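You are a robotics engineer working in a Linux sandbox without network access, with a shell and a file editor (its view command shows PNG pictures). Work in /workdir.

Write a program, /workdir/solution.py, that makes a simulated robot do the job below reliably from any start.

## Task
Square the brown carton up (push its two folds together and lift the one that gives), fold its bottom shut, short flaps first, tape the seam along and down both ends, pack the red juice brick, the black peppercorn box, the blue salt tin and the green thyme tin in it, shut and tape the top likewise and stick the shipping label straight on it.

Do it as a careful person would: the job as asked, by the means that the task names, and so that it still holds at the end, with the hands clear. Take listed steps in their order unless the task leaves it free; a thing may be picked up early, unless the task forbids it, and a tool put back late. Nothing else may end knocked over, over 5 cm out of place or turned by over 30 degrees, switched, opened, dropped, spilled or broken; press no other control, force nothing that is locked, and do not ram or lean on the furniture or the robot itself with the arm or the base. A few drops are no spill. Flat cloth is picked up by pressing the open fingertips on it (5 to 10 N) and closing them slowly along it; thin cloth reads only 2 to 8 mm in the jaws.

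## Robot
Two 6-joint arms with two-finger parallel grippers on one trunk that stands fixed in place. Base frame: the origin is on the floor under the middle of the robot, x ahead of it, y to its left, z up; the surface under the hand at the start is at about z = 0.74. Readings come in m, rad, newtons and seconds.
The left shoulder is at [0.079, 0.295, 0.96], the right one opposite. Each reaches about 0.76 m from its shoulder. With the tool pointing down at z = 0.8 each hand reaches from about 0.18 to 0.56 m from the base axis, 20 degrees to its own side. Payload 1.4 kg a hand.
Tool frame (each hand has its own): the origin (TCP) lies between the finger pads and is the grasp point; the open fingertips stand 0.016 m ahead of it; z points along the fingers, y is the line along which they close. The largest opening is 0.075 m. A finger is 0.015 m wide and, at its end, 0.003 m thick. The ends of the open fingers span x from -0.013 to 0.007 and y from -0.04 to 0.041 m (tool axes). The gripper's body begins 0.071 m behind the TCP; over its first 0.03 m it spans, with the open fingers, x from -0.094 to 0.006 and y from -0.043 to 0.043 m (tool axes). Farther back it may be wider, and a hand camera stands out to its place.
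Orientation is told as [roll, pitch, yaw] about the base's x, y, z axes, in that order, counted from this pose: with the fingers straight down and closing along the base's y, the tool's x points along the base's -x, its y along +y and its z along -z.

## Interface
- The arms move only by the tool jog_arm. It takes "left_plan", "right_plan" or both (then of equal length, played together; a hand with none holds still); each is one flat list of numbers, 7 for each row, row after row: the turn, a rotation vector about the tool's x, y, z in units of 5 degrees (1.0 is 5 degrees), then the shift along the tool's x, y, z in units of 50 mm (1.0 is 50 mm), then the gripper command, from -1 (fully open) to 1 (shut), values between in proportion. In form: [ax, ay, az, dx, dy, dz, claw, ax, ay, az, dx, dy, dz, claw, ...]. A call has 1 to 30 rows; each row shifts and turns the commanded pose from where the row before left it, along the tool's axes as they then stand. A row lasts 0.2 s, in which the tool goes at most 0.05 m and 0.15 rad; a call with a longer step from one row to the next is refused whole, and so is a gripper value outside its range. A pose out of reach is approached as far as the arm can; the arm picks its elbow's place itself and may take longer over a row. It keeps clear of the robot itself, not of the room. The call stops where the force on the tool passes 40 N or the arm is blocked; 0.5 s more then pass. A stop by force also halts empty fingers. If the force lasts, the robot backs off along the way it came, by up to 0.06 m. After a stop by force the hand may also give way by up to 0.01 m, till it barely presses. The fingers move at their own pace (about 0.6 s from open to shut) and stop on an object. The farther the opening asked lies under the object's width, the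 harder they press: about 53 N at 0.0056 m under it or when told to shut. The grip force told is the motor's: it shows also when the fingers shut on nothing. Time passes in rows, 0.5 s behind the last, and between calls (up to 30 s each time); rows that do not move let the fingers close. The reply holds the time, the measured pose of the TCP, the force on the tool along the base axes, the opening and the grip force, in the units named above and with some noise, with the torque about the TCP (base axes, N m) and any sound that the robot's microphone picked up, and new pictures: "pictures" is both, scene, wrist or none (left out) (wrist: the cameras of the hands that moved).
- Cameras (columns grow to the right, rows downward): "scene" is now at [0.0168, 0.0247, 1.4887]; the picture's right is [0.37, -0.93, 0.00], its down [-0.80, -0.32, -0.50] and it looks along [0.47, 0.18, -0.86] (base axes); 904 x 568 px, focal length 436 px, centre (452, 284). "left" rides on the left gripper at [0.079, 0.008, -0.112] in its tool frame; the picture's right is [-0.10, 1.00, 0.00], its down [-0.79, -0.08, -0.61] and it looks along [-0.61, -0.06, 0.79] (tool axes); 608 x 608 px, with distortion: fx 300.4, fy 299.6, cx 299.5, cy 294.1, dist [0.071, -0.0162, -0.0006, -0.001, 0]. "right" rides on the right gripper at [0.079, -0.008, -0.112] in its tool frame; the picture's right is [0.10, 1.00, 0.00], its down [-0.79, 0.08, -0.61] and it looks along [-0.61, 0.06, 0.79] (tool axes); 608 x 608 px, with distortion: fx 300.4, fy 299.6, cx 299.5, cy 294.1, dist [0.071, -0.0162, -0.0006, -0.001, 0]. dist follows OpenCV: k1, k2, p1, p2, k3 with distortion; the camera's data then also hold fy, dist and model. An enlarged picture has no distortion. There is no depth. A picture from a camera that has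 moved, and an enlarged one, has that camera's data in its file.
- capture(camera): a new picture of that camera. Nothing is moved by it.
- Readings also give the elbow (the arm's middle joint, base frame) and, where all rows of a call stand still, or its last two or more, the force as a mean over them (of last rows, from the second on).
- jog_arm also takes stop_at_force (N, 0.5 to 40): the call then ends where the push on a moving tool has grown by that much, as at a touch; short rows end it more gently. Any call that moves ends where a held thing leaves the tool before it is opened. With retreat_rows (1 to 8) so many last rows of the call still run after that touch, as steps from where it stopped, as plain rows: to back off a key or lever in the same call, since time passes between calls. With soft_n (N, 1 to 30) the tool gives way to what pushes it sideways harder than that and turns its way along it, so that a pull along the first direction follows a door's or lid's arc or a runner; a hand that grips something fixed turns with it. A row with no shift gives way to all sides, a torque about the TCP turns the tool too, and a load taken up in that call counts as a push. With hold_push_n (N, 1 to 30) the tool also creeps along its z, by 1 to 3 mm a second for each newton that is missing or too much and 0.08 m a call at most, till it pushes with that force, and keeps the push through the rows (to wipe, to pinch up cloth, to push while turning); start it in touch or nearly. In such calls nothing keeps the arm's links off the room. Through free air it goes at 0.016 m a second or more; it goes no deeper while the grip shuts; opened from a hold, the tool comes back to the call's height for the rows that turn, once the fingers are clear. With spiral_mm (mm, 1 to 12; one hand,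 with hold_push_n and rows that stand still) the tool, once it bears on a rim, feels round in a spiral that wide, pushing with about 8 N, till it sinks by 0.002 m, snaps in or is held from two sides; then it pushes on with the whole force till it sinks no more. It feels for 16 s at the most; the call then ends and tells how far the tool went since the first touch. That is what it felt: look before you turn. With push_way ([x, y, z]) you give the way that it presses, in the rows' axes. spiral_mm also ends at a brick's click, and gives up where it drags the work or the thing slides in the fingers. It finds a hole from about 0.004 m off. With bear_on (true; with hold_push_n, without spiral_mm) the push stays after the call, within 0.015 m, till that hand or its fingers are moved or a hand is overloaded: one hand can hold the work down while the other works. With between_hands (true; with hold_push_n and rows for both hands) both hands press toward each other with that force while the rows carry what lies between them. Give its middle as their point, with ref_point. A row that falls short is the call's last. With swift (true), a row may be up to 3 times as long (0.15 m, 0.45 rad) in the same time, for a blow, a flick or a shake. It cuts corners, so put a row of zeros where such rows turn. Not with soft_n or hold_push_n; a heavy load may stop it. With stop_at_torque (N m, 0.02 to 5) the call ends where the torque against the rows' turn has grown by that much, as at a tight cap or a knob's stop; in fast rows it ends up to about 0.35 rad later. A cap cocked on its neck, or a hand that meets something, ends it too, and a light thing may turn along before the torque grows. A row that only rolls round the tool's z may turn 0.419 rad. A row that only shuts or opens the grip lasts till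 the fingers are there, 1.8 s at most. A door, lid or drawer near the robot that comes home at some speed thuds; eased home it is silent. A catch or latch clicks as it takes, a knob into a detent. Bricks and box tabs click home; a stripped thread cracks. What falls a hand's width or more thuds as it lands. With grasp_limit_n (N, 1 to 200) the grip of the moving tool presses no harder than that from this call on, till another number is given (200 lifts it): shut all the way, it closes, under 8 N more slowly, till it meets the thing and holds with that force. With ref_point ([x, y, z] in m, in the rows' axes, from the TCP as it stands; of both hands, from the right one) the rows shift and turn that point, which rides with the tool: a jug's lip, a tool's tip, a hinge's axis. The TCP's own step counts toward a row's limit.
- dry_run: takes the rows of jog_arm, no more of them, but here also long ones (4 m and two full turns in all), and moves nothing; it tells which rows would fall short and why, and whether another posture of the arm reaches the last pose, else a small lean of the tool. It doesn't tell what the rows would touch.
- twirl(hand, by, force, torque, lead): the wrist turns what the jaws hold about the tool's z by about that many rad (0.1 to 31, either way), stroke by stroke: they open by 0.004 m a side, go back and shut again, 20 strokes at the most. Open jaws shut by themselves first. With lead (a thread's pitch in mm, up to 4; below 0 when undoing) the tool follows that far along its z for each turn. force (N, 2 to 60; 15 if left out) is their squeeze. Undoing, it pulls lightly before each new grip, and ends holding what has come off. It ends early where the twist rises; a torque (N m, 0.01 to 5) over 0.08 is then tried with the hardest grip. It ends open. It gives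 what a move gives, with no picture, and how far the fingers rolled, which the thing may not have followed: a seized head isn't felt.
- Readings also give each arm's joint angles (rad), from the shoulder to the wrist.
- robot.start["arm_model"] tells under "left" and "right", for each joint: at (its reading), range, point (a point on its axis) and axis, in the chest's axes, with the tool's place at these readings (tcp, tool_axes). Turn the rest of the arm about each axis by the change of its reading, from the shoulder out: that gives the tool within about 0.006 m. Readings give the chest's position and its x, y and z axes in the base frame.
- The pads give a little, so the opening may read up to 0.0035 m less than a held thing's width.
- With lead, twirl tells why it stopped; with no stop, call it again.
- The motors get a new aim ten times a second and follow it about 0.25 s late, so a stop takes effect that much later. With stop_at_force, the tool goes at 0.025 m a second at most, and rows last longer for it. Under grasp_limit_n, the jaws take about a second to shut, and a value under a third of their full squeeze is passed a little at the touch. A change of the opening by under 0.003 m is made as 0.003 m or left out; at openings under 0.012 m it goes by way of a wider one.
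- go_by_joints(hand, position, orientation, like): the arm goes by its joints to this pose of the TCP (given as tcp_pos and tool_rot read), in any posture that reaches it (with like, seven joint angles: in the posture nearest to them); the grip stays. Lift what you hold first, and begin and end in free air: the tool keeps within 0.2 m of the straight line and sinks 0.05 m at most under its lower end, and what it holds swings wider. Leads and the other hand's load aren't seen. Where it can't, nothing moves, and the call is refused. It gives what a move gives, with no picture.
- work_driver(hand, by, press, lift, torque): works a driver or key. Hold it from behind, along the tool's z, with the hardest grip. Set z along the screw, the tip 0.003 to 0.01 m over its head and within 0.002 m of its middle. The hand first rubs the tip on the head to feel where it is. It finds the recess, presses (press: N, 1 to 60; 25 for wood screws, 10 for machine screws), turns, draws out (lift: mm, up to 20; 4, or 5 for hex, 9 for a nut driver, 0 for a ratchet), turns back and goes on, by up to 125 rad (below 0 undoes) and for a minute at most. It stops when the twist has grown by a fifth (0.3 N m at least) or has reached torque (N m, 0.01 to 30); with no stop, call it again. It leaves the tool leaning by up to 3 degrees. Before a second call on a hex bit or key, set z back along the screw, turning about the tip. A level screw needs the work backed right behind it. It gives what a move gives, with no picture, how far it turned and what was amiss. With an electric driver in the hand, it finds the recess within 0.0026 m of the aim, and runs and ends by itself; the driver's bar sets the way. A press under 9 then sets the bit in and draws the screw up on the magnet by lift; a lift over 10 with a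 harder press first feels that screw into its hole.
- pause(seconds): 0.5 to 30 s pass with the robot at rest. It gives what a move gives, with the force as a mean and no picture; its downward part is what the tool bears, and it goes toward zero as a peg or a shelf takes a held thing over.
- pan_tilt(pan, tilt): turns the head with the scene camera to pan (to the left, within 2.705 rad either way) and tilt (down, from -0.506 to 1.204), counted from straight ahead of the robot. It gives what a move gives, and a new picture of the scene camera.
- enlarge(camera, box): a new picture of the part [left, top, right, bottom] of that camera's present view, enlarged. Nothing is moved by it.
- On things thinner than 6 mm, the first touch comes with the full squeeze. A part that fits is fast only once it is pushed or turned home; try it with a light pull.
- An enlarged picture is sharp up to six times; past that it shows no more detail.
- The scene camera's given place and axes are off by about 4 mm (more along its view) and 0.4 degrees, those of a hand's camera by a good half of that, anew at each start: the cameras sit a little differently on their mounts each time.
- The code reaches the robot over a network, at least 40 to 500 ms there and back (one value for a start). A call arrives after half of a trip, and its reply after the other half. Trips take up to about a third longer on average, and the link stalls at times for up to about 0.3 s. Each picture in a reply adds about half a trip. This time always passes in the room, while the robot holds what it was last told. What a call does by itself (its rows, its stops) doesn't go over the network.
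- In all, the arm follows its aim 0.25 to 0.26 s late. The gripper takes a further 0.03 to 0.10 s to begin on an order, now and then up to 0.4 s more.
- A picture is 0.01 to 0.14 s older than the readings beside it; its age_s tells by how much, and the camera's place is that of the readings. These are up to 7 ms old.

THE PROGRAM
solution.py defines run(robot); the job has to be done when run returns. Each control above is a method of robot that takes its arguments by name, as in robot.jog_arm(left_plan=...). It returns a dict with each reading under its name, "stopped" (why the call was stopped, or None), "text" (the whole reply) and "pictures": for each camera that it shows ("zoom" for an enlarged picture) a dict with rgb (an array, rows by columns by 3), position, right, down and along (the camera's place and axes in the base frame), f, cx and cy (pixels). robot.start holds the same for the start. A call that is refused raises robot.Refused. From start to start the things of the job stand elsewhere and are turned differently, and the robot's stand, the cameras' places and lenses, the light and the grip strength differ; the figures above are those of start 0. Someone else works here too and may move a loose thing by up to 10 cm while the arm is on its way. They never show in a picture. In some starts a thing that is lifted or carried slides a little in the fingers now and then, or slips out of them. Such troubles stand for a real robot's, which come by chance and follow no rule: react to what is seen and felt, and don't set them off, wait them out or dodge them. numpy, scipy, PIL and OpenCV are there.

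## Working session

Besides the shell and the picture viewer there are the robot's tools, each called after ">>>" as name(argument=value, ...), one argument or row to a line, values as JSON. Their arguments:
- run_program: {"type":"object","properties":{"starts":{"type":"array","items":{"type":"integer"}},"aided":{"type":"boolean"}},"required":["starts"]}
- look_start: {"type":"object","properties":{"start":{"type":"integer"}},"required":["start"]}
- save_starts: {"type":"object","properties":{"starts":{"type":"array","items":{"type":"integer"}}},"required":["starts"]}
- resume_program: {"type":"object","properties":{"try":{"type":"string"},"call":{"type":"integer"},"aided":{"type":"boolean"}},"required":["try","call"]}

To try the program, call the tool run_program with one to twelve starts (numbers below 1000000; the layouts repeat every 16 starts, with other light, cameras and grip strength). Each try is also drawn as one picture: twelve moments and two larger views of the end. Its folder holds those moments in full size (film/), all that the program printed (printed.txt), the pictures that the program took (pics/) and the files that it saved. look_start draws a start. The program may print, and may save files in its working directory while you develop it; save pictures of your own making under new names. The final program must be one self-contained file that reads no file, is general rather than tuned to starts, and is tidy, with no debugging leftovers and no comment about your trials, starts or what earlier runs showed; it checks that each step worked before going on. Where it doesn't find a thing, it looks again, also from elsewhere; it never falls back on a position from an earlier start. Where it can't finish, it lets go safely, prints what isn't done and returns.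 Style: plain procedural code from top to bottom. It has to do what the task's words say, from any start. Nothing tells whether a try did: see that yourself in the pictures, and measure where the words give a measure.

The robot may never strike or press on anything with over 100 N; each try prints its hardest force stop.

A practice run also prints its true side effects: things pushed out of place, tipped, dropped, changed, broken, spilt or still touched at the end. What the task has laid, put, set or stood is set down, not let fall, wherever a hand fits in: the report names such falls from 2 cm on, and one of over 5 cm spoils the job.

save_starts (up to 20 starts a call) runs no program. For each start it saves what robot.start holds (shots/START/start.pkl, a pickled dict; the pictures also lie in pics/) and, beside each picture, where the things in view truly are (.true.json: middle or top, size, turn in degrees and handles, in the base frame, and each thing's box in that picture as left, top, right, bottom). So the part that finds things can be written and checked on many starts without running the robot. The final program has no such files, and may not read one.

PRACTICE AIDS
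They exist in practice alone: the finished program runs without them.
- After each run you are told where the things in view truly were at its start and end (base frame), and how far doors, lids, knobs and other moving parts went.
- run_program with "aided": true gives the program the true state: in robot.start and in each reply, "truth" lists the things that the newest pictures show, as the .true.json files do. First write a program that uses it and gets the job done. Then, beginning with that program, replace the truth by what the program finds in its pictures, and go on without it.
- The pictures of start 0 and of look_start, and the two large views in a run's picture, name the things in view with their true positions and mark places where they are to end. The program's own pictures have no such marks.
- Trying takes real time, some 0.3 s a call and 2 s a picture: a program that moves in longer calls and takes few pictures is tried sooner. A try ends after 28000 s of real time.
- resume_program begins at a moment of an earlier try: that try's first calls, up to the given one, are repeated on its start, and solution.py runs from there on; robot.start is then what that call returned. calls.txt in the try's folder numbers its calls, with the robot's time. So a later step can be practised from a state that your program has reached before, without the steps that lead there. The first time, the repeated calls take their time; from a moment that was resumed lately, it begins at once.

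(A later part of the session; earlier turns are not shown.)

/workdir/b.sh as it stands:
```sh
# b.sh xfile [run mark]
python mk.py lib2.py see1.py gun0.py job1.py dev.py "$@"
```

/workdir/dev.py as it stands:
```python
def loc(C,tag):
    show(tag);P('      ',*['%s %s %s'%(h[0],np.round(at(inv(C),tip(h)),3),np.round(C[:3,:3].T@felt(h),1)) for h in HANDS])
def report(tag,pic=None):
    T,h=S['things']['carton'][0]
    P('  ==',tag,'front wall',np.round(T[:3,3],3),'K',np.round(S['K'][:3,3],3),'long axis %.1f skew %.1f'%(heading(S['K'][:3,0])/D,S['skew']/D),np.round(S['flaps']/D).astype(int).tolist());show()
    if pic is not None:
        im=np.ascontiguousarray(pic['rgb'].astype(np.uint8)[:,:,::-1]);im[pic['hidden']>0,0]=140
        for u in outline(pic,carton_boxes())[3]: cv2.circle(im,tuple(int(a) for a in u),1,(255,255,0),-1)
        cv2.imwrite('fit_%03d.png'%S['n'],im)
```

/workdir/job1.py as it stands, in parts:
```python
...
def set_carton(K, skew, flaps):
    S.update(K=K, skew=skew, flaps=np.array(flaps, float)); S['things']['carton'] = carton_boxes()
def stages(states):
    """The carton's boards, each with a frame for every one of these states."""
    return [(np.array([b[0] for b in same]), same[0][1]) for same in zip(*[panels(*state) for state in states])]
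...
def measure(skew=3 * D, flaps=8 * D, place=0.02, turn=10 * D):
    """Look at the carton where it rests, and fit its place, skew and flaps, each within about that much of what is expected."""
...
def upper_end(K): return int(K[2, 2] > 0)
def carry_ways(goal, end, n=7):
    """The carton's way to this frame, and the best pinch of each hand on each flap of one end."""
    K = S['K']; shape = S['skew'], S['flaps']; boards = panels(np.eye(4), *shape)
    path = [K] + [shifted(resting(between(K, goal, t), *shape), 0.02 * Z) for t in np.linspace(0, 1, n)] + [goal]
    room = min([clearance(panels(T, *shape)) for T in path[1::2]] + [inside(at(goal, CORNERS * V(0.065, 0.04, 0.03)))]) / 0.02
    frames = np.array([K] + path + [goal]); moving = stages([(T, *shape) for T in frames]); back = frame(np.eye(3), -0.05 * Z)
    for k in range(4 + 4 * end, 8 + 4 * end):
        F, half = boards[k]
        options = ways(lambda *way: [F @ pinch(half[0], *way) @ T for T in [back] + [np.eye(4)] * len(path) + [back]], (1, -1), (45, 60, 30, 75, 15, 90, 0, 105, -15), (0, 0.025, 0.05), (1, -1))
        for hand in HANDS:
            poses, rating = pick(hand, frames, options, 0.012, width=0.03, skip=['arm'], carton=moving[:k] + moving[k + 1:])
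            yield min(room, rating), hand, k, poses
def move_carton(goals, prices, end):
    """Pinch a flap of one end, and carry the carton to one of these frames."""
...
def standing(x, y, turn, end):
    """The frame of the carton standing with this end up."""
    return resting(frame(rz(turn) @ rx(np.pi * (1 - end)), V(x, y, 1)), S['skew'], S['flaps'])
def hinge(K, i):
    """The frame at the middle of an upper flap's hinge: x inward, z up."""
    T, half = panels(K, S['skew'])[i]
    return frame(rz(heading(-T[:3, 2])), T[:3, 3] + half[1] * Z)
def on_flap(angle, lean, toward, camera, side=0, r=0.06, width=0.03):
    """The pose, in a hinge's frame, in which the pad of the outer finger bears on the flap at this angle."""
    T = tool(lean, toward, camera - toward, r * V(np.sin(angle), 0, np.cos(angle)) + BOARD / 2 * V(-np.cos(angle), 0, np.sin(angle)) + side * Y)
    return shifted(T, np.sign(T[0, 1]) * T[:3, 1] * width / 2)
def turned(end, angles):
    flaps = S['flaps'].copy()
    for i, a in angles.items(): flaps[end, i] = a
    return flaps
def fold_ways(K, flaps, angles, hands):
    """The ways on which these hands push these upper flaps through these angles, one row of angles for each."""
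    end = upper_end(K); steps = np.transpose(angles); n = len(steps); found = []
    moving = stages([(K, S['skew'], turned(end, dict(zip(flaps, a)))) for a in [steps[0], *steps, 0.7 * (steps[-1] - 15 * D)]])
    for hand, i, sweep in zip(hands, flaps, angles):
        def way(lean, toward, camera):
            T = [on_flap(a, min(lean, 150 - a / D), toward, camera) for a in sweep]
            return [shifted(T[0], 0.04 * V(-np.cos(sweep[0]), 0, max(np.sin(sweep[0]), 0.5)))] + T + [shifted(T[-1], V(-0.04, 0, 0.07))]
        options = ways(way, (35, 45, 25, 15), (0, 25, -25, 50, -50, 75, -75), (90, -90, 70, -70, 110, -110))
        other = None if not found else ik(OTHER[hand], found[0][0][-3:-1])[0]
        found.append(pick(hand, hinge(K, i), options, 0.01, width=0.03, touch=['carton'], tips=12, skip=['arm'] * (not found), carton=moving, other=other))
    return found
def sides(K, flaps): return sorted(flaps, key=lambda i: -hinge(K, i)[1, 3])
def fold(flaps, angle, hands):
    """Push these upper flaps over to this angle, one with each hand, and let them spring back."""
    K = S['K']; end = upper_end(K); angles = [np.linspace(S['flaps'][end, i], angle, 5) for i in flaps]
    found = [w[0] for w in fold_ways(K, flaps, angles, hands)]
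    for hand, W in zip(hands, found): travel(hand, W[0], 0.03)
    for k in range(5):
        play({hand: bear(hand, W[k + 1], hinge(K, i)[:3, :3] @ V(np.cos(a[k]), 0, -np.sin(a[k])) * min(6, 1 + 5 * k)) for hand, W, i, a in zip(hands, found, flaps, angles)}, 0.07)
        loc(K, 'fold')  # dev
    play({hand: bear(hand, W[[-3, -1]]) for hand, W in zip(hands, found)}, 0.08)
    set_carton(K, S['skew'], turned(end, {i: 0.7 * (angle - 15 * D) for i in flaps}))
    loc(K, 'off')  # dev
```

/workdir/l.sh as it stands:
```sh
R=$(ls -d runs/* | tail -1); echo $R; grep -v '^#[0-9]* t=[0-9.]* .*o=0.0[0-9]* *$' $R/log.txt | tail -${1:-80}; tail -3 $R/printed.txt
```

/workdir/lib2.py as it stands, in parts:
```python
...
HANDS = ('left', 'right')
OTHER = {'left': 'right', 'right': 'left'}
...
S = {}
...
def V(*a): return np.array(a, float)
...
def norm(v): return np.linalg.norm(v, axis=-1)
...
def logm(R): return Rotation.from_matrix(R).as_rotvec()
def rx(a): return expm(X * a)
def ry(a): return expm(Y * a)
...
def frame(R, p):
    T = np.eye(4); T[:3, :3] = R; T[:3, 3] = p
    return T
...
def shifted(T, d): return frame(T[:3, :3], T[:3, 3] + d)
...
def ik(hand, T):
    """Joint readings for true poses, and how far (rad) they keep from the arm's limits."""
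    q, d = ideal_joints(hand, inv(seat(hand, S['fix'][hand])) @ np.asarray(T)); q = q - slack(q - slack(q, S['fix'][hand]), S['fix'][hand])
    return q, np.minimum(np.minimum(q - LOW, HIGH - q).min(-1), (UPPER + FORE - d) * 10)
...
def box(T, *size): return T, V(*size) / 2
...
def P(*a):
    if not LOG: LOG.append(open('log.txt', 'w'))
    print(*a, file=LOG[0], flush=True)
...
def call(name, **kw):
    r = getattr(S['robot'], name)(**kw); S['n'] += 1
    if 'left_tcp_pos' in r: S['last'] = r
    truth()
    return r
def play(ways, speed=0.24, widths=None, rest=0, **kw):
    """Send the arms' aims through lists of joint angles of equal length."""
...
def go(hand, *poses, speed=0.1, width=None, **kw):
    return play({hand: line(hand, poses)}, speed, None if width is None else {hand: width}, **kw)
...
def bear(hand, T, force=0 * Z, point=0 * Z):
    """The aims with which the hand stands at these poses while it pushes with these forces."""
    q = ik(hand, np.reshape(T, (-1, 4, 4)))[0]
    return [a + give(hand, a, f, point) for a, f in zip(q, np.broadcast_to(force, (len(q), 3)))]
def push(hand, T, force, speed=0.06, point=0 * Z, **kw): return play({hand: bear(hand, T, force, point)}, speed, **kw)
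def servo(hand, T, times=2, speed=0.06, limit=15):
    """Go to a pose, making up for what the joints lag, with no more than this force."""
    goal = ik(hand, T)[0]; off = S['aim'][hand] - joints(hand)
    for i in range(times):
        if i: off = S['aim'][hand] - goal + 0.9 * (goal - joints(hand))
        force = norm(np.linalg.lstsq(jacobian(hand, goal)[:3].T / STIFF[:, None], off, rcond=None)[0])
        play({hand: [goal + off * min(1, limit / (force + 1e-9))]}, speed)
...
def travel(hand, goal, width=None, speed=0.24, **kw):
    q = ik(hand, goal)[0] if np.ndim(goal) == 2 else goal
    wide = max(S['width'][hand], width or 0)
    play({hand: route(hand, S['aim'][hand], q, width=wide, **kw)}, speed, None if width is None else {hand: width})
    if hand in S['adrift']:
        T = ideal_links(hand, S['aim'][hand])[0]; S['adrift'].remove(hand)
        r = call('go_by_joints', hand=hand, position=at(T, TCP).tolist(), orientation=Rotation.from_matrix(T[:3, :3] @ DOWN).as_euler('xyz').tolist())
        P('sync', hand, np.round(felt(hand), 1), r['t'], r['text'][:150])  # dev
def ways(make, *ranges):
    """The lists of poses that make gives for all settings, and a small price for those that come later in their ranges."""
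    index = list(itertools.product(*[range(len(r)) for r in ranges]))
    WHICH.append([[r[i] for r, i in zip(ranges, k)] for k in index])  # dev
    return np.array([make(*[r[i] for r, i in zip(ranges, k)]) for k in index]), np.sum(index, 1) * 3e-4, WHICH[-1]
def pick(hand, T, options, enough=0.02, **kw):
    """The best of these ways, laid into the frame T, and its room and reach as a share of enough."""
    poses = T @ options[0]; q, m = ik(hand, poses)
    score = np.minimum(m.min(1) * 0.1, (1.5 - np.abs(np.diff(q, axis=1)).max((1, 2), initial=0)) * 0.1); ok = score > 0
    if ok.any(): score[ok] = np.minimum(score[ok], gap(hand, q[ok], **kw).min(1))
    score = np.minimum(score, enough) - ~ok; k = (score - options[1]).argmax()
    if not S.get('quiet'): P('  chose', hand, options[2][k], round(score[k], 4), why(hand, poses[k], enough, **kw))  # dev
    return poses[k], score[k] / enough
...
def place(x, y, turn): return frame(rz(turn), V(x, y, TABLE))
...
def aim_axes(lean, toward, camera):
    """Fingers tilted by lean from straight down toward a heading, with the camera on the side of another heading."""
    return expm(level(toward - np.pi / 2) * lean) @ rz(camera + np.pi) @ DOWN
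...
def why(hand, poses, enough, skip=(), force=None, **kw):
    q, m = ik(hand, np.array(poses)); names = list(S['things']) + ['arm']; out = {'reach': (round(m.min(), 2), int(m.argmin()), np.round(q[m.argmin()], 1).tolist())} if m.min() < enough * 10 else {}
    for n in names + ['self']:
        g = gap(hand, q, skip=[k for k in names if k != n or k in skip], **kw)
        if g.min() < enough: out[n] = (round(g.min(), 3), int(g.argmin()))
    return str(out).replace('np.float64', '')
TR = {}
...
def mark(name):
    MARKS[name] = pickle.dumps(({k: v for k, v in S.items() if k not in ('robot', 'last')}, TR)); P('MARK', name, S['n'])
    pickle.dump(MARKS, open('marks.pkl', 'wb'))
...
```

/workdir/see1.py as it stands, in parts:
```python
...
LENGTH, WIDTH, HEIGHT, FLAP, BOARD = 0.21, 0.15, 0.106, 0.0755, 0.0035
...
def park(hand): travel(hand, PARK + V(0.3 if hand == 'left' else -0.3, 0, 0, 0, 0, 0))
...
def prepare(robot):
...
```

```bash
cd /workdir && sh l.sh 200 | cut -c1-200
```

```text
runs/050_start6
  chose left [35, 0, -90] 0.01 {}
  chose right [45, -50, 90] 0.01 {}
   T fold ([0.366, -0.055, 0.869], -50.0, 90) bbf:-42 lbf:7 lw:84 rbf:6 rw:84
       l [ 0.102 -0.003 -0.12 ] [-2.5 -0.3  1.8] r [-0.099 -0.    -0.115] [0.6 0.5 0.5]
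   T fold ([0.365, -0.056, 0.869], -50.0, 90) bbf:-42 lbf:29 lw:84 rbf:32 rw:84
       l [ 0.078 -0.006 -0.113] [-5.2  0.1  1.8] r [-0.069  0.001 -0.105] [ 3.2 -0.6  0.1]
   T fold ([0.365, -0.056, 0.869], -51.0, 90) bbf:-42 lbf:47 lw:85 rbf:50 rw:85
       l [ 0.063 -0.007 -0.101] [-4.8 -0.1  3.7] r [-0.053  0.    -0.091] [ 2.7 -0.2  1. ]
   T fold ([0.365, -0.057, 0.869], -51.0, 90) bbf:-42 fbf:-4 lbf:63 lw:85 rbf:63 rw:85
       l [ 0.053 -0.007 -0.086] [-4.9 -0.5  6.3] r [-0.044 -0.    -0.078] [2.7 0.2 3.5]
   T fold ([0.369, -0.059, 0.869], -51.0, 90) bbf:-42 lbf:86 lw:87 rbf:86 rw:87
       l [ 0.044 -0.004 -0.063] [-2.3 -0.8  5.9] r [-0.042  0.001 -0.063] [2.1 1.7 5.8]
   T off ([0.371, -0.06, 0.869], -49.0, 90) bbf:-42 lbf:43 lw:86 rbf:43 rw:86
       l [ 0.075 -0.004 -0.132] [ 2.   0.4 -2.7] r [-0.072 -0.    -0.14 ] [0.4 0.  0.2]
  == measured 0.87 front wall [ 0.374 -0.06   0.869] K [ 0.436 -0.015  0.869] long axis 130.4 skew 85.7 [[-2, 43, -45, 50], [-1, 0, -1, 0]]
   T  ([0.371, -0.06, 0.869], -49.0, 90) bbf:-42 lbf:43 lw:86 rbf:43 rw:86
MARK short 167
  chose left [35, 50, -90] -0.0027 {'carton': ((-0.003), 5)}
   T fold ([0.371, -0.06, 0.869], -49.0, 90) bbf:-42 lbf:45 lw:86 rbf:43 rw:86
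       l [ 0.057 -0.007 -0.097] [-1.   0.6  0.7] r [-0.201 -0.32  -0.275] [ 0.4 -0.2 -0. ]
   T fold ([0.373, -0.062, 0.869], -50.0, 90) bbf:-42 lbf:71 lw:87 rbf:43 rw:87
       l [ 0.042 -0.007 -0.075] [-2.1  0.3  4.8] r [-0.201 -0.32  -0.275] [ 0.4 -0.2 -0. ]
   T fold ([0.373, -0.063, 0.869], -50.0, 90) bbf:-42 lbf:99 lw:87 rbf:43 rw:87
       l [ 0.04  -0.007 -0.05 ] [-0.2  0.1  5.4] r [-0.201 -0.32  -0.275] [ 0.4 -0.2 -0.1]
   T fold ([0.369, -0.06, 0.871], -50.0, 90) bbf:-42 lbf:131 lw:87 rbf:43 rw:87
       l [ 0.056 -0.006 -0.023] [-0.5  0.8  6.5] r [-0.201 -0.32  -0.275] [ 0.4 -0.2 -0.1]
   T fold ([0.375, -0.055, 0.869], -45.0, 90) bbf:-42 fbf:5 lbf:156 lw:85 rbf:43
       l [ 0.076 -0.006 -0.002] [ 1.8 -0.3  4. ] r [-0.201 -0.32  -0.275] [ 0.4 -0.2 -0.1]
   T off ([0.333, -0.014, 0.869], -47.0, 90) bbf:-42 lbf:76 lw:87 rbf:43 rw:87
       l [ 0.091 -0.002 -0.08 ] [ 0.1 -0.2  0.7] r [-0.201 -0.32  -0.275] [ 0.4 -0.2 -0.1]
  == measured 0.31 front wall [ 0.351 -0.018  0.869] K [0.412 0.028 0.869] long axis 133.3 skew 83.4 [[-9, 86, -26, 50], [-7, 7, -1, -3]]
   T  ([0.333, -0.014, 0.869], -47.0, 90) bbf:-42 lbf:76 lw:87 rbf:43
  chose right [35, -75, 110] -0.0061 {'reach': ((0.04), 6, [0.6, 0.9, 0.5, 1.5, 0.1, -0.4]), 'carton': ((-0.006), 5)}
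   T fold ([0.333, -0.014, 0.869], -47.0, 90) bbf:-42 lbf:76 lw:87 rbf:54 rw:87
       l [ 0.325  0.177 -0.283] [-0.3 -1.  -0.6] r [-0.047  0.    -0.092] [0.3 1.1 2. ]
   T fold ([0.325, -0.012, 0.869], -49.0, 90) bbf:-42 lbf:76 lw:88 rbf:83 rw:88
       l [ 0.325  0.177 -0.283] [-0.3 -0.9 -0.6] r [-0.03  -0.006 -0.06 ] [0.7 1.  4.9]
   T fold ([0.326, -0.012, 0.869], -49.0, 90) bbf:-42 lbf:76 lw:88 rbf:104 rw:88
       l [ 0.325  0.177 -0.283] [-0.3 -0.9 -0.6] r [-0.032 -0.006 -0.043] [-0.6  2.   7.2]
   T fold ([0.334, -0.02, 0.877], -50.0, 90) bbf:-42 lbf:76 lw:87 rbf:122 rw:87
       l [ 0.325  0.177 -0.283] [-0.3 -0.9 -0.6] r [-0.042 -0.004 -0.028] [-1.5  2.7  8.6]
   T fold ([0.359, -0.039, 0.87], -47.0, 90) bbf:-42 lbf:77 rbf:144 rw:91
       l [ 0.325  0.177 -0.283] [-0.3 -0.9 -0.6] r [-0.069 -0.    -0.008] [-1.5 -0.8  4.4]
   T off ([0.36, -0.05, 0.869], -53.0, 90) bbf:-42 lbf:76 lw:87 rbf:71 rw:87
       l [ 0.325  0.177 -0.283] [-0.3 -0.9 -0.5] r [-0.086 -0.004 -0.078] [-0.3 -1.   0.6]
  == measured 0.85 front wall [ 0.363 -0.051  0.869] K [ 0.426 -0.008  0.869] long axis 126.7 skew 87.4 [[-2, 75, -46, 75], [0, 0, -2, -2]]
   T  ([0.36, -0.05, 0.869], -53.0, 90) bbf:-42 lbf:76 lw:87 rbf:71 rw:87
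MARK over 187
```

```bash
cd /workdir
sed -i 's/0.7 \* (steps\[-1\] - 15 \* D)/0.5 * steps[-1]/; s/0.7 \* (angle - 15 \* D)/0.5 * angle/' job1.py
cat > x8.py <<'E'
def run(robot):
    st=prepare(robot)
    if st=='over':
        lo=sides(S['K'],(0,2));fold(lo,80*D,HANDS);park('left');park('right');measure(flaps=15*D);mark('long')
E
sh b.sh x8.py 050_start6 over; time python mock.py 6 2>&1 | sed 's/np.float64//g'; grep -E 'chose|move|UNREA' log.txt | tail -4
```

```text
runs/050_start6 call 187
  chose left [45, 75, -90] 0.01 {}
  chose right [45, 25, 70] -0.0017 {'carton': ((0.002), 5), 'arm': ((-0.002), 5)}
real	0m0.949s
user	0m0.863s
sys	0m0.188s
```

>>> resume_program(
  try="050_start6",
  call=187,
  aided=true,
)

```text
start 6: the program ran to its end; ended at 315 s after 12 calls; force stops 0; side effects: none; picture: runs/051_start6/film.png
truly, at the start (base frame, m): brown carton middle [0.505, 0.1, 0.742], turned -90.0 degrees; red juice brick middle [0.398, 0.269, 0.758], turned 2.0 degrees; brown carton inside top [0.458, 0.1, 0.818], turned -90.0 degrees; black peppercorn box middle [0.41, 0.37, 0.755], turned 0.0 degrees; blue salt tin middle [0.594, 0.443, 0.76], turned -133.0 degrees; green thyme tin middle [0.488, 0.39, 0.759], turned -179.0 degrees; shipping label middle [0.65, 0.3, 0.815], turned -90.0 degrees; brown carton back bottom flap middle [0.414, -0.05, 0.751], turned to 0.0 degrees (shut 90.0, open 0.0); brown carton front bottom flap middle [0.414, 0.1, 0.742], turned to 0.0 degrees (shut 90.0, open 0.0); brown carton left bottom flap middle [0.418, 0.13, 0.748], turned to 0.0 degrees (shut 90.0, open 0.0); brown carton right bottom flap middle [0.418, -0.08, 0.744], turned to -0.0 degrees (shut 90.0, open 0.0); brown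 carton back wall middle [0.505, -0.05, 0.751], turned to 178.0 degrees (shut 90.0, open 0.0); brown carton left wall middle [0.505, 0.13, 0.748], turned to 2.0 degrees (shut 90.0, open 0.0); brown carton back top flap middle [0.596, -0.05, 0.751], turned to 0.0 degrees (shut 90.0, open 0.0); brown carton left top flap middle [0.592, 0.13, 0.748], turned to 0.0 degrees (shut 90.0, open 0.0); brown carton front top flap middle [0.596, 0.1, 0.742], turned to 0.0 degrees (shut 90.0, open 0.0)
truly, at the end (base frame, m): brown carton middle [0.368, -0.024, 0.869], turned -46.0 degrees; red juice brick middle [0.398, 0.269, 0.758], turned 2.0 degrees; brown carton inside top [0.423, 0.03, 0.916], turned -46.0 degrees; black peppercorn box middle [0.41, 0.37, 0.755], turned 0.0 degrees; blue salt tin middle [0.594, 0.443, 0.76], turned -133.0 degrees; green thyme tin middle [0.488, 0.39, 0.759], turned -179.0 degrees; shipping label middle [0.65, 0.3, 0.815], turned -90.0 degrees; brown carton left bottom flap middle [0.375, 0.077, 0.927], turned to 76.9 degrees (shut 90.0, open 0.0); brown carton front bottom flap middle [0.369, -0.023, 0.96], turned to 1.3 degrees (shut 90.0, open 0.0); brown carton back bottom flap middle [0.484, 0.083, 0.96], turned to -5.6 degrees (shut 90.0, open 0.0); brown carton left wall middle [0.35, 0.104, 0.869], turned to 88.1 degrees (shut 90.0, open 0.0); purple shallot pot middle [0.4, -0.47, 0.76], turned 90.0 degrees; blue thyme pot middle [0.475, -0.47, 0.76], turned 90.0 degrees; green chives pot middle [0.4, -0.545, 0.76], turned 90.0 degrees; brown carton right bottom flap middle [0.475, -0.021, 0.93], turned to 72.2 degrees (shut 90.0, open 0.0)
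truly, parts that move: brown carton back bottom flap turns from 90 (shut) to 0 (open) degrees: 0 at the start, -41.8 to 8.3 on the way, -5.6 at the end; brown carton front bottom flap turns from 90 (shut) to 0 (open) degrees: 0 at the start, -4.2 to 10.3 on the way, 1.3 at the end; brown carton left bottom flap turns from 90 (shut) to 0 (open) degrees: 0 at the start, 0 to 156.3 on the way, 76.9 at the end; brown carton right bottom flap turns from 90 (shut) to 0 (open) degrees: -0 at the start, -0.5 to 144.3 on the way, 72.2 at the end; brown carton back wall turns from 90 (shut) to 0 (open) degrees: 178 at the start, 88.6 to 178 on the way, 91.9 at the end; brown carton left wall turns from 90 (shut) to 0 (open) degrees: 2 at the start, 2 to 89.9 on the way, 88.1 at the end; brown carton back top flap turns from 90 (shut) to 0 (open) degrees: 0 at the start, 0 to 19.3 on the way, 6.3 at the end; brown carton left top flap turns from 90 (shut) to 0 (open) degrees: 0 at the start, 0 to 0 on the way, 0 at the end
```

```bash
cd /workdir && sh l.sh 200 | cut -c1-200
```

```text
runs/051_start6
  chose left [45, 75, -90] 0.01 {}
  chose right [45, 25, 70] -0.0017 {'carton': ((0.002), 5), 'arm': ((-0.002), 5)}
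   T fold ([0.358, -0.052, 0.869], -54.0, 90) bbf:-40 lbf:76 lw:87 rbf:71 rw:87
       l [-0.005  0.106 -0.097] [ 0.5 -0.1 -0.8] r [-0.003 -0.071 -0.121] [0.6 2.4 1.2]
   T fold ([0.369, -0.044, 0.869], -56.0, 90) bbf:8 fbf:8 lbf:77 lw:90 rbf:71 rw:90
       l [-0.005  0.064 -0.113] [ 1.7 -3.3 -1.8] r [-0.004 -0.048 -0.119] [0.3 5.7 2.5]
   T fold ([0.374, -0.037, 0.869], -57.0, 90) bbf:7 btf:5 fbf:10 ftf:-3 lbf:77 lw:90 rbf:72 rw:90
       l [-0.004  0.071 -0.111] [ 0.7 -8.3  0.7] r [-0.002 -0.037 -0.117] [ 3.3 12.2  8.7]
   T fold ([0.381, -0.03, 0.869], -57.0, 90) bbf:7 btf:11 fbf:10 ftf:-7 lbf:77 lw:90 rbf:72 rw:90
       l [-0.005  0.078 -0.106] [ -2.  -11.1   5.2] r [ 0.001 -0.028 -0.112] [ 6.  17.  13.9]
   T fold ([0.39, -0.024, 0.867], -57.0, 91) bbf:8 btf:19 fbf:10 ftf:-15 lbf:77 lw:90 rbf:72 rw:90
       l [-0.01   0.092 -0.096] [ -3.1 -11.    8.8] r [ 0.    -0.016 -0.106] [ 7.3 18.1 17. ]
   T off ([0.372, -0.034, 0.882], -57.0, 82) bbf:8 btf:6 fbf:8 lbf:77 lw:90 rbf:72 rw:90
       l [-0.001  0.058 -0.139] [ 0.2 -3.3 -0. ] r [ 0.004 -0.057 -0.13 ] [-1.8  0.9 -1.4]
  == measured 0.55 front wall [ 0.37  -0.025  0.869] K [0.426 0.027 0.869] long axis 134.8 skew 87.7 [[1, 71, 40, 77], [0, 0, 1, -3]]
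   T  ([0.368, -0.024, 0.869], -46.0, 90) bbf:-6 lbf:77 lw:88 rbf:72
MARK long 199
```

```bash
cd /workdir
python - <<'E'
s=open('job1.py').read()
a=s.index('def fold_ways')
s=s[:a]+'''def sweep(hand, K, i, states, width, r, side, leans, headings, other=None, away=V(-0.04, 0, 0.07)):
    """The best way for this hand's outer pad to follow an upper flap through these states of the flaps, and its rating."""
    end = upper_end(K); angles = [f[end, i] for f in states]; k = 4 + 4 * end + i
    def way(lean, toward, camera):
        T = [on_flap(a, lean, toward, camera, side, r, width) for a in angles]
        return [shifted(T[0], V(-0.03, 0, 0.02))] + T + [shifted(T[-1], away)]
    moving = stages([(K, S['skew'], f) for f in [states[0], *states, states[-1]]])
    return pick(hand, hinge(K, i), ways(way, leans, headings, (90, -90)), 0.008, width=width, touch=['carton'], tips=12, skip=['arm'] * (other is None), carton=moving,
                other=None if other is None else ik(OTHER[hand], other)[0])
def sides(K, flaps): return sorted(flaps, key=lambda i: -hinge(K, i)[1, 3])
def lean_on(hand, K, i, T, angle, force, width):
    """The aims with which the hand, in this pose, bears on a flap."""
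    H = hinge(K, i); return bear(hand, T, H[:3, :3] @ V(np.cos(angle), 0, -np.sin(angle)) * force, -np.sign(T[:3, 1] @ H[:3, 0]) * Y * width / 2)
def closing_ways(K, flaps):
    end = upper_end(K); (left, right), (far, near) = sides(K, (1, 3)), sides(K, (0, 2)); was = flaps[end]
    short = [turned(flaps, end, {left: a * D, right: b * D}) for a, b in [(was[left] / D, was[right] / D), (25, 15), (50, 30), (75, 45), (95, 62), (100, 80), (100, 94)]]
    toward = np.sign(hinge(K, right)[:3, 1] @ hinge(K, near)[:3, 0])
    R, rating = sweep('right', K, right, short, 0.075, 0.067, -toward * 0.022, (20, 15, 25, 10), (toward * 90,), away=0.1 * Z); yield R, rating, short
    L, rating = sweep('left', K, left, short, 0.03, 0.052, -toward * 0.025, (45, 55, 35), (0, 20, -20, 40, -40), R[-3:-1]); yield L, rating, short
    first = [turned(short[-1], end, {far: a}) for a in np.linspace(was[far], 75 * D, 6)]
    L, rating = max((sweep('left', K, far, first, 0.03, 0.058, side, (35, 45, 55), range(-75, 76, 15), R[-2]) for side in (0, -0.025, 0.025)), key=lambda w: w[1]); yield L, rating, first
def shut_short_flaps():
    """Fold both short flaps in, hold them down with the right hand's open fingers, and lock them under a long flap."""
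    K = S['K']; end = upper_end(K); (left, right), (far, near) = sides(K, (1, 3)), sides(K, (0, 2))
    (R, _, short), (L, _, _), (M, _, first) = closing_ways(K, S['flaps'])
    travel('right', R[0], 0.075); travel('left', L[0], 0.03); servo('right', shifted(R[1], -0.012 * hinge(K, right)[:3, 0]))
    for k, f in enumerate(short):
        force = min(5, 1 + 2 * k)
        play({'left': lean_on('left', K, left, L[k + 1], f[end, left], force + 1, 0.03), 'right': lean_on('right', K, right, R[k + 1], f[end, right], force - 1, 0.075)}, 0.07)
        loc(K, 'fold')  # dev
    push('right', R[-2], -9 * Z); go('left', L[-1]); set_carton(K, S['skew'], short[-1])
    loc(K, 'held')  # dev
    call('capture', camera='right')  # dev
    travel('left', M[0], 0.03)
    for k, f in enumerate(first):
        play({'left': lean_on('left', K, far, M[k + 1], f[end, far], min(6, 1 + 2 * k), 0.03)}, 0.07)
        loc(K, 'long')  # dev
    go('right', R[-1]); go('left', M[-1])
    set_carton(K, S['skew'], turned(short[-1], end, {far: 40 * D, left: 86 * D, right: 86 * D}))
'''
s=s.replace('''def turned(end, angles):
    flaps = S['flaps'].copy()''','''def turned(flaps, end, angles):
    flaps = flaps.copy()''')
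open('job1.py','w').write(s)
E
cat > x9.py <<'E'
def run(robot):
    st=prepare(robot);K0=S['K'];f0=S['flaps'].copy()
    for psi in (110,120,130,140,150):
      for x,y in ((0.38,0),(0.44,0),(0.44,0.05),(0.44,-0.05)):
        G=min((standing(x,y,a*D,0) for a in (psi,psi+180)),key=lambda G:norm(logm(G[:3,:3].T@K0[:3,:3])))
        P(psi,x,y);print(psi,x,y,[round(w[1],2) for w in closing_ways(G,f0)])
E
sh b.sh x9.py 049_start6 standing; time python mock.py 6 2>&1 | sed 's/np.float64//g'; grep -A5 '^130 0.44 0$' log.txt
```

```text
runs/049_start6 call 155
110 0.38 0 [(1.0), (1.0), (-4.1)]
110 0.44 0 [(1.0), (1.0), (-126.35)]
110 0.44 0.05 [(-125.68), (1.0), (-126.49)]
110 0.44 -0.05 [(1.0), (1.0), (-126.87)]
120 0.38 0 [(1.0), (1.0), (-2.06)]
120 0.44 0 [(1.0), (1.0), (-1.95)]
120 0.44 0.05 [(-125.04), (1.0), (-2.0)]
120 0.44 -0.05 [(1.0), (1.0), (-2.77)]
130 0.38 0 [(1.0), (0.95), (-2.06)]
130 0.44 0 [(1.0), (0.95), (-2.06)]
130 0.44 0.05 [(0.32), (1.0), (-1.89)]
130 0.44 -0.05 [(1.0), (0.95), (-2.06)]
140 0.38 0 [(1.0), (0.95), (-2.06)]
140 0.44 0 [(1.0), (0.95), (-1.89)]
140 0.44 0.05 [(-125.36), (0.95), (-1.89)]
140 0.44 -0.05 [(1.0), (0.95), (-2.06)]
150 0.38 0 [(1.0), (0.95), (-1.83)]
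150 0.44 0 [(-125.32), (0.95), (-1.89)]
150 0.44 0.05 [(-127.57), (0.95), (-1.89)]
150 0.44 -0.05 [(1.0), (0.95), (-1.1)]
130 0.44 0
  chose right [20, np.float64(-90.0), 90] 0.008 {}
  chose left [45, 0, 90] 0.0076 {'carton': ((0.008), 6)}
  chose left [55, 60, -90] -0.0236 {'arm': ((-0.024), 5)}
  chose left [55, 60, -90] -0.0165 {'arm': ((-0.016), 5)}
  chose left [55, 75, -90] -0.0397 {'arm': ((-0.04), 4)}
real	0m4.355s
user	0m4.231s
sys	0m0.177s
```

```bash
cd /workdir && python - <<'E'
s=open('job1.py').read()
a=s.index('def on_flap');b=s.index('def turned')
s=s[:a]+'''def on_flap(angle, pitch, roll, camera, side, r, width):
    """The pose, in a hinge's frame, in which the outer finger's pad bears on the flap at this angle; the fingers lean inward by pitch, along the hinge by roll."""
    R = ry(-pitch * D) @ rx(roll * D) @ aim_axes(0, 0, camera * D)
    return frame(R, r * V(np.sin(angle), 0, np.cos(angle)) + BOARD / 2 * V(-np.cos(angle), 0, np.sin(angle)) + side * Y + np.sign(R[0, 1]) * R[:, 1] * width / 2)
'''+s[b:]
a=s.index('def sweep');b=s.index('def sides')
s=s[:a]+'''def sweep(hand, K, i, states, width, r, pitches, rolls, sides, other=None, away=V(-0.04, 0, 0.07)):
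    """The best way for this hand's outer pad to follow an upper flap through these states of the flaps, and its rating."""
    angles = [f[upper_end(K), i] for f in states]
    def way(pitch, roll, side, camera):
        T = [on_flap(a, p, roll, camera, side, r, width) for a, p in zip(angles, np.linspace(*pitch, len(angles)))]
        return [shifted(T[0], V(-0.03, 0, 0.015))] + T + [shifted(T[-1], away)]
    moving = stages([(K, S['skew'], f) for f in [states[0], *states, states[-1]]])
    return pick(hand, hinge(K, i), ways(way, pitches, rolls, sides, (90, -90)), 0.008, width=width, touch=['carton'], tips=12, skip=['arm'] * (other is None), carton=moving,
                other=None if other is None else ik(OTHER[hand], other)[0])
'''+s[b:]
a=s.index('def closing_ways');b=s.index('def shut_short')
s=s[:a]+'''def closing_ways(K, flaps, holder, own):
    end = upper_end(K); helper = OTHER[holder]; was = flaps[end]; long = sides(K, (0, 2))[HANDS.index(helper)]
    short = [turned(flaps, end, {4 - own: a * D, own: b * D}) for a, b in [(was[4 - own] / D, was[own] / D), (25, 15), (50, 30), (75, 45), (95, 62), (100, 80), (100, 94)]]
    way = np.sign(hinge(K, own)[:3, 1] @ hinge(K, long)[:3, 0])
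    A, rating = sweep(holder, K, own, short, 0.075, 0.067, [(p, 0) for p in (0, 15, -15, 30, -30)], -way * V(20, 15, 25, 10), way * V(0.025, 0.02), away=0.1 * Z); yield A, rating, short
    B, rating = sweep(helper, K, 4 - own, short, 0.03, 0.052, [(p, p) for p in (45, 55, 35, 20, 5)], (0, 15, -15, 30, -30, 45, -45), way * V(0.02, 0.035, 0), A[-3:-1]); yield B, rating, short
    first = [turned(short[-1], end, {long: a}) for a in np.linspace(was[long], 70 * D, 6)]
    B, rating = sweep(helper, K, long, first, 0.03, 0.055, [(p, p) for p in (45, 55, 35, 20)], (0, 15, -15, 30, -30, 45, -45, 60, -60), (0, 0.015, -0.015), A[-2]); yield B, rating, first
'''+s[b:]
open('job1.py','w').write(s)
E
cat > x9.py <<'E'
def run(robot):
    st=prepare(robot);K0=S['K'];f0=S['flaps'].copy()
    for x,y in ((0.38,0),(0.44,0)):
      for psi in (90,120,135,150,165,180):
        G=min((standing(x,y,a*D,0) for a in (psi,psi+180)),key=lambda G:norm(logm(G[:3,:3].T@K0[:3,:3])))
        print(psi,x,y,*[(h[0],own,[max(-9,round(w[1],1)) for w in closing_ways(G,f0,h,own)]) for h in HANDS for own in (1,3)])
E
sh b.sh x9.py 049_start6 standing; time python mock.py 6 2>&1 | sed 's/np.float64//g; s/[()]//g'
```

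```text
runs/049_start6 call 155
90 0.38 0 'l', 1, [0.8, 1.0, -9] 'l', 3, [1.0, -2.6, -9] 'r', 1, [-9, -6.7, -1.9] 'r', 3, [-9, 1.0, -0.4]
120 0.38 0 'l', 1, [-9, 1.0, 0.1] 'l', 3, [-9, -6.5, -0.5] 'r', 1, [1.0, -9, -0.6] 'r', 3, [1.0, 0.9, -1.2]
135 0.38 0 'l', 1, [-9, 0.8, 0.1] 'l', 3, [-9, -0.8, 1.0] 'r', 1, [1.0, -9, -0.6] 'r', 3, [1.0, 1.0, -0.8]
150 0.38 0 'l', 1, [-9, 0.0, 1.0] 'l', 3, [-9, -0.8, 0.5] 'r', 1, [1.0, -9, 0.1] 'r', 3, [1.0, 1.0, -0.8]
165 0.38 0 'l', 1, [-9, -0.8, 1.0] 'l', 3, [-9, 1.0, 1.0] 'r', 1, [1.0, -9, 0.4] 'r', 3, [1.0, 1.0, 0.5]
180 0.38 0 'l', 1, [0.5, -3.0, 0.6] 'l', 3, [0.4, 1.0, 1.0] 'r', 1, [0.8, -2.3, 1.0] 'r', 3, [1.0, 1.0, -0.0]
90 0.44 0 'l', 1, [0.0, 1.0, -9] 'l', 3, [0.7, -9, -9] 'r', 1, [-9, -8.3, -1.9] 'r', 3, [-9, 1.0, -1.7]
120 0.44 0 'l', 1, [-9, 0.8, -2.1] 'l', 3, [-9, -5.6, -1.6] 'r', 1, [0.8, -9, 0.1] 'r', 3, [1.0, 0.9, -1.2]
135 0.44 0 'l', 1, [-9, -0.8, -1.9] 'l', 3, [-9, -1.9, -1.4] 'r', 1, [0.8, -9, 0.0] 'r', 3, [1.0, 1.0, -0.8]
150 0.44 0 'l', 1, [-9, -0.8, 1.0] 'l', 3, [-9, 0.7, 1.0] 'r', 1, [0.8, -9, 0.8] 'r', 3, [1.0, 1.0, -0.8]
165 0.44 0 'l', 1, [-9, -3.1, 0.1] 'l', 3, [-9, 1.0, 1.0] 'r', 1, [0.8, -9, 1.0] 'r', 3, [1.0, 1.0, 0.5]
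180 0.44 0 'l', 1, [-2.0, -9, 1.0] 'l', 3, [-1.1, 1.0, 1.0] 'r', 1, [0.0, -9, 1.0] 'r', 3, [0.1, 1.0, 0.5]
real	0m17.403s
user	0m16.403s
sys	0m1.026s
```

```bash
cd /workdir && python - <<'E'
s=open('job1.py').read()
a=s.index('def shut_short')
s=s[:a]+'''def shut_short_flaps():
    """Fold both short flaps in, hold them down with the right hand's open fingers, and lock them under a long flap."""
    K = S['K']; end = upper_end(K); near, far = sorted((1, 3), key=lambda i: hinge(K, i)[0, 3]); long = sides(K, (0, 2))[0]
    (R, _, short), (L, _, _), (M, _, first) = closing_ways(K, S['flaps'], 'right', far)
    travel('right', R[0], 0.075); travel('left', L[0], 0.03); servo('right', shifted(R[1], -0.012 * hinge(K, far)[:3, 0]))
    for k, f in enumerate(short):
        force = min(5, 1 + 2 * k)
        play({'left': lean_on('left', K, near, L[k + 1], f[end, near], force + 1, 0.03), 'right': lean_on('right', K, far, R[k + 1], f[end, far], force - 1, 0.075)}, 0.07)
        loc(K, 'fold')  # dev
    push('right', R[-2], -9 * Z); go('left', L[-1]); set_carton(K, S['skew'], short[-1])
    loc(K, 'held')  # dev
    call('capture', camera='right')  # dev
    set_carton(K, S['skew'], first[0]); travel('left', M[0], 0.03)
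    for k, f in enumerate(first):
        play({'left': lean_on('left', K, long, M[k + 1], f[end, long], min(6, 1 + 2 * k), 0.03)}, 0.07)
        loc(K, 'long')  # dev
    go('left', M[-3], M[-1]); go('right', R[-1])
    set_carton(K, S['skew'], turned(short[-1], end, {long: 35 * D, near: 86 * D, far: 86 * D}))
'''
open('job1.py','w').write(s)
E
cat > x8.py <<'E'
def run(robot):
    st=prepare(robot)
    if st=='squared':
        Gs=[min((standing(x,y,a*D,0) for a in (163,343)),key=lambda G:norm(logm(G[:3,:3].T@S['K'][:3,:3]))) for x,y in ((0.43,0),(0.43,0.03),(0.43,-0.03))]
        move_carton(Gs,[0,0.1,0.1],0);park('left');measure();mark('standing');st='standing'
    if st=='standing':
        shut_short_flaps();park('left');park('right');measure(flaps=15*D);mark('short')
E
sh b.sh x8.py 040_start6 squared; time python mock.py 6 2>&1 | sed 's/np.float64//g'; grep -E 'chose|move|UNREA' log.txt | tail -4
```

```text
runs/040_start6 call 135
Traceback (most recent call last):
  File "/workdir/mock.py", line 34, in <module>
    G['run'](Mock())
    ~~~~~~~~^^^^^^^^
  File "<string>", line 667, in run
  File "<string>", line 592, in move_carton
  File "<string>", line 237, in travel
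  File "<string>", line 233, in route
sol.Failed: no free way for the left hand
  chose right [-1, 45, 0.05, -1] -1.1545 {'reach': ((-1.55), 0, [1.1, 1.4, 0.2, 2.3, -0.8, 0.4]), 'table': ((-0.003), 0), 'plate': ((-0.003), 0), 'mast': ((-0.003), 0), 'red juice brick': ((-0.003), 0), 'black peppercorn box': ((-0.003), 0), 'blue salt tin': ((-0.003), 0), 'green thyme tin': ((-0.003), 0), 'green chives pot': ((-0.003), 0), 'purple shallot pot': ((-0.003), 0), 'blue thyme pot': ((-0.003), 0), 'label feeder': ((-0.003), 0), 'walls': ((-0.003), 0), 'red tape gun': ((-0.003), 0), 'leaflet': ((-0.003), 0), 'carton': ((-0.018), 5), 'label': ((-0.003), 0), 'arm': ((-0.003), 0), 'self': ((-0.003), 0)}
  chose left [-1, 45, 0.05, -1] -1.0842 {'reach': ((-0.84), 6, [-0.5, 1.0, 0.2, 1.8, -0.3, -1.4]), 'carton': ((-0.017), 7)}
  chose right [1, 90, 0, -1] -1.0822 {'reach': ((-0.82), 10, [0.5, 1.0, 0.2, 1.9, 0.1, -0.8]), 'table': ((-0.086), 0), 'plate': ((-0.048), 0), 'carton': ((-0.009), 8)}
move left 5 [0.43  0.    0.869] 163.0 1.0
real	0m16.744s
user	0m16.231s
sys	0m0.634s
```

>>> resume_program(
  try="040_start6",
  call=135,
  aided=true,
)

```text
start 6: the program crashed; ended at 209 s after 0 calls; force stops 0; side effects: none; picture: runs/052_start6/film.png
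truly, at the start (base frame, m): brown carton middle [0.505, 0.1, 0.742], turned -90.0 degrees; red juice brick middle [0.398, 0.269, 0.758], turned 2.0 degrees; brown carton inside top [0.458, 0.1, 0.818], turned -90.0 degrees; black peppercorn box middle [0.41, 0.37, 0.755], turned 0.0 degrees; blue salt tin middle [0.594, 0.443, 0.76], turned -133.0 degrees; green thyme tin middle [0.488, 0.39, 0.759], turned -179.0 degrees; shipping label middle [0.65, 0.3, 0.815], turned -90.0 degrees; brown carton back bottom flap middle [0.414, -0.05, 0.751], turned to 0.0 degrees (shut 90.0, open 0.0); brown carton front bottom flap middle [0.414, 0.1, 0.742], turned to 0.0 degrees (shut 90.0, open 0.0); brown carton left bottom flap middle [0.418, 0.13, 0.748], turned to 0.0 degrees (shut 90.0, open 0.0); brown carton right bottom flap middle [0.418, -0.08, 0.744], turned to -0.0 degrees (shut 90.0, open 0.0); brown carton back wall middle [0.505, -0.05, 0.751], turned to 178.0 degrees (shut 90.0, open 0.0); brown carton left wall middle [0.505, 0.13, 0.748], turned to 2.0 degrees (shut 90.0, open 0.0); brown carton back top flap middle [0.596, -0.05, 0.751], turned to 0.0 degrees (shut 90.0, open 0.0); brown carton left top flap middle [0.592, 0.13, 0.748], turned to 0.0 degrees (shut 90.0, open 0.0); brown carton front top flap middle [0.596, 0.1, 0.742], turned to 0.0 degrees (shut 90.0, open 0.0)
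truly, at the end (base frame, m): brown carton middle [0.496, 0.044, 0.742], turned -95.0 degrees; red juice brick middle [0.398, 0.269, 0.758], turned 2.0 degrees; brown carton inside top [0.449, 0.048, 0.818], turned -95.0 degrees; black peppercorn box middle [0.41, 0.37, 0.755], turned 0.0 degrees; blue salt tin middle [0.594, 0.443, 0.76], turned -133.0 degrees; green thyme tin middle [0.488, 0.39, 0.759], turned -179.0 degrees; shipping label middle [0.65, 0.3, 0.815], turned -90.0 degrees; purple shallot pot middle [0.4, -0.47, 0.76], turned 90.0 degrees; brown carton back bottom flap middle [0.414, 0.046, 0.921], turned to -41.2 degrees (shut 90.0, open 0.0); brown carton left bottom flap middle [0.417, 0.155, 0.819], turned to 0.0 degrees (shut 90.0, open 0.0); blue thyme pot middle [0.475, -0.47, 0.76], turned 90.0 degrees; green chives pot middle [0.4, -0.545, 0.76], turned 90.0 degrees
truly, parts that move: brown carton back bottom flap turns from 90 (shut) to 0 (open) degrees: 0 at the start, -41.2 to 0 on the way, -41.2 at the end; brown carton front bottom flap turns from 90 (shut) to 0 (open) degrees: 0 at the start, 0 to 0 on the way, 0 at the end; brown carton left bottom flap turns from 90 (shut) to 0 (open) degrees: 0 at the start, 0 to 0 on the way, 0 at the end; brown carton right bottom flap turns from 90 (shut) to 0 (open) degrees: -0 at the start, -0 to -0 on the way, -0 at the end; brown carton back wall turns from 90 (shut) to 0 (open) degrees: 178 at the start, 178 to 178 on the way, 178 at the end; brown carton left wall turns from 90 (shut) to 0 (open) degrees: 2 at the start, 2 to 2 on the way, 2 at the end; brown carton back top flap turns from 90 (shut) to 0 (open) degrees: 0 at the start, 0 to 0 on the way, 0 at the end; brown carton left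 top flap turns from 90 (shut) to 0 (open) degrees: 0 at the start, 0 to 0 on the way, 0 at the end
Traceback (most recent call last):
  File "solution.py", line 667, in run
    move_carton(Gs,[0,0.1,0.1],0);park('left');measure();mark('standing');st='standing'
    ~~~~~~~~~~~^^^^^^^^^^^^^^^^^^
  File "solution.py", line 592, in move_carton
    travel(hand, near, 0.04); go(hand, grip, speed=0.06); servo(hand, grip); jaws(hand, 0)
    ~~~~~~^^^^^^^^^^^^^^^^^^
  File "solution.py", line 237, in travel
    play({hand: route(hand, S['aim'][hand], q, width=wide, **kw)}, speed, None if width is None else {hand: width})
                ~~~~~^^^^^^^^^^^^^^^^^^^^^^^^^^^^^^^^^^^^^^^^^^^
  File "solution.py", line 233, in route
    raise Failed('no free way for the %s hand' % hand)
<run_path>.Failed: no free way for the left hand
```

```bash
cd /workdir && sh l.sh 200 | sed -n '/measured/,$p' | cut -c1-200
```

```text
(no output)
```

```bash
cd /workdir && cat > x9.py <<'E'
def run(robot):
    st=prepare(robot);K0=S['K'];f0=S['flaps'].copy()
    for x,y in ((0.38,0),(0.43,0),(0.43,0.04),(0.43,-0.04)):
      for psi in (150,157,163):
        G=min((standing(x,y,a*D,0) for a in (psi,psi+180)),key=lambda G:norm(logm(G[:3,:3].T@K0[:3,:3])))
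        S['top']=box(place(0.5,0.06,0),0.7,0.95,0)
        print(psi,x,y,[(round(w[0],2),w[1],w[2],np.round(ik(w[1],w[3][0])[0],1)) for w in carry_ways(G,0) if w[0]>-1])
E
sh b.sh x9.py 040_start6 squared; time python mock.py 6 2>&1 | sed 's/np.float64//g; s/[()]//g'; grep 'left.*0.012 {}' log.txt | sort | uniq -c
```

```text
runs/040_start6 call 135
150 0.38 0 [0.13, 'left', 5, array[-0.6,  0. ,  2.8, -0.6,  0.5, -0.3], 1.0, 'left', 6, array[-0.1, -0.3,  2.5,  0. , -0.7,  1.5]]
157 0.38 0 [1.0, 'left', 5, array[-0.6,  0. ,  2.8, -0.6,  0.5, -0.3], 1.0, 'left', 6, array[-0.1, -0.3,  2.5,  0. , -0.7,  1.5]]
163 0.38 0 [1.0, 'left', 5, array[-0.6, -0.2,  2.7, -0.3,  0.5, -0.3], 1.0, 'left', 6, array[-0.1, -0.3,  2.5,  0. , -0.7,  1.5]]
150 0.43 0 [1.0, 'left', 6, array[-0.1, -0.3,  2.5,  0. , -0.7,  1.5]]
157 0.43 0 [0.33, 'left', 5, array[-0.6,  0. ,  2.8, -0.6,  0.5, -0.3], 1.0, 'left', 6, array[-0.1, -0.3,  2.5,  0. , -0.7,  1.5]]
163 0.43 0 [1.0, 'left', 5, array[-0.6,  0. ,  2.8, -0.6,  0.5, -0.3], 1.0, 'left', 6, array[-0.1, -0.3,  2.5,  0. , -0.7,  1.5]]
150 0.43 0.04 [1.0, 'left', 6, array[-0.1, -0.3,  2.5,  0. , -0.7,  1.5]]
157 0.43 0.04 [1.0, 'left', 6, array[-0.1, -0.3,  2.5,  0. , -0.7,  1.5]]
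163 0.43 0.04 [0.78, 'left', 5, array[-0.6,  0. ,  2.8, -0.6,  0.5, -0.3], 1.0, 'left', 6, array[-0.1, -0.3,  2.5,  0. , -0.7,  1.5]]
150 0.43 -0.04 [1.0, 'left', 6, array[-0.1, -0.3,  2.5,  0. , -0.7,  1.5]]
157 0.43 -0.04 [0.64, 'left', 5, array[-0.6,  0. ,  2.8, -0.6,  0.5, -0.3], 1.0, 'left', 6, array[-0.1, -0.3,  2.5,  0. , -0.7,  1.5]]
163 0.43 -0.04 [1.0, 'left', 5, array[-0.6,  0. ,  2.8, -0.6,  0.5, -0.3], 1.0, 'left', 6, array[-0.1, -0.3,  2.5,  0. , -0.7,  1.5]]
     12   chose left [-1, 45, 0, 1] 0.012 {}
      1   chose left [1, 60, 0, 1] 0.012 {}
      3   chose left [1, 60, 0.05, 1] 0.012 {}
real	0m4.546s
user	0m4.720s
sys	0m0.028s
```

```bash
cd /workdir && python - <<'E'
s=open('job1.py').read()
s=s.replace("yield min(room, rating), hand, k, poses","yield min(room, rating) - 0.1 * (S['flaps'][end, k % 4] > -20 * D), hand, k, poses")
open('job1.py','w').write(s)
s=open('lib2.py').read()
s=s.replace("wide = max(S['width'][hand], width or 0)","wide = max(S['width'][hand], width or 0) if width is None or norm(q - S['aim'][hand]) < 0.8 else width")
open('lib2.py','w').write(s)
E
sh b.sh x8.py 040_start6 squared; time python mock.py 6 2>&1 | sed 's/np.float64//g'; grep -E 'chose|move|UNREA' log.txt | tail -4
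```

```text
runs/040_start6 call 135
move left 6 [0.43  0.    0.869] 163.0 1.0
  chose right [(-15, 0), np.float64(-25.0), np.float64(0.025), 90] 0.008 {}
  chose left [(45, 45), 0, np.float64(0.035), 90] 0.008 {}
  chose left [(55, 55), 15, 0, -90] 0.008 {}
real	0m2.164s
user	0m2.214s
sys	0m0.148s
```

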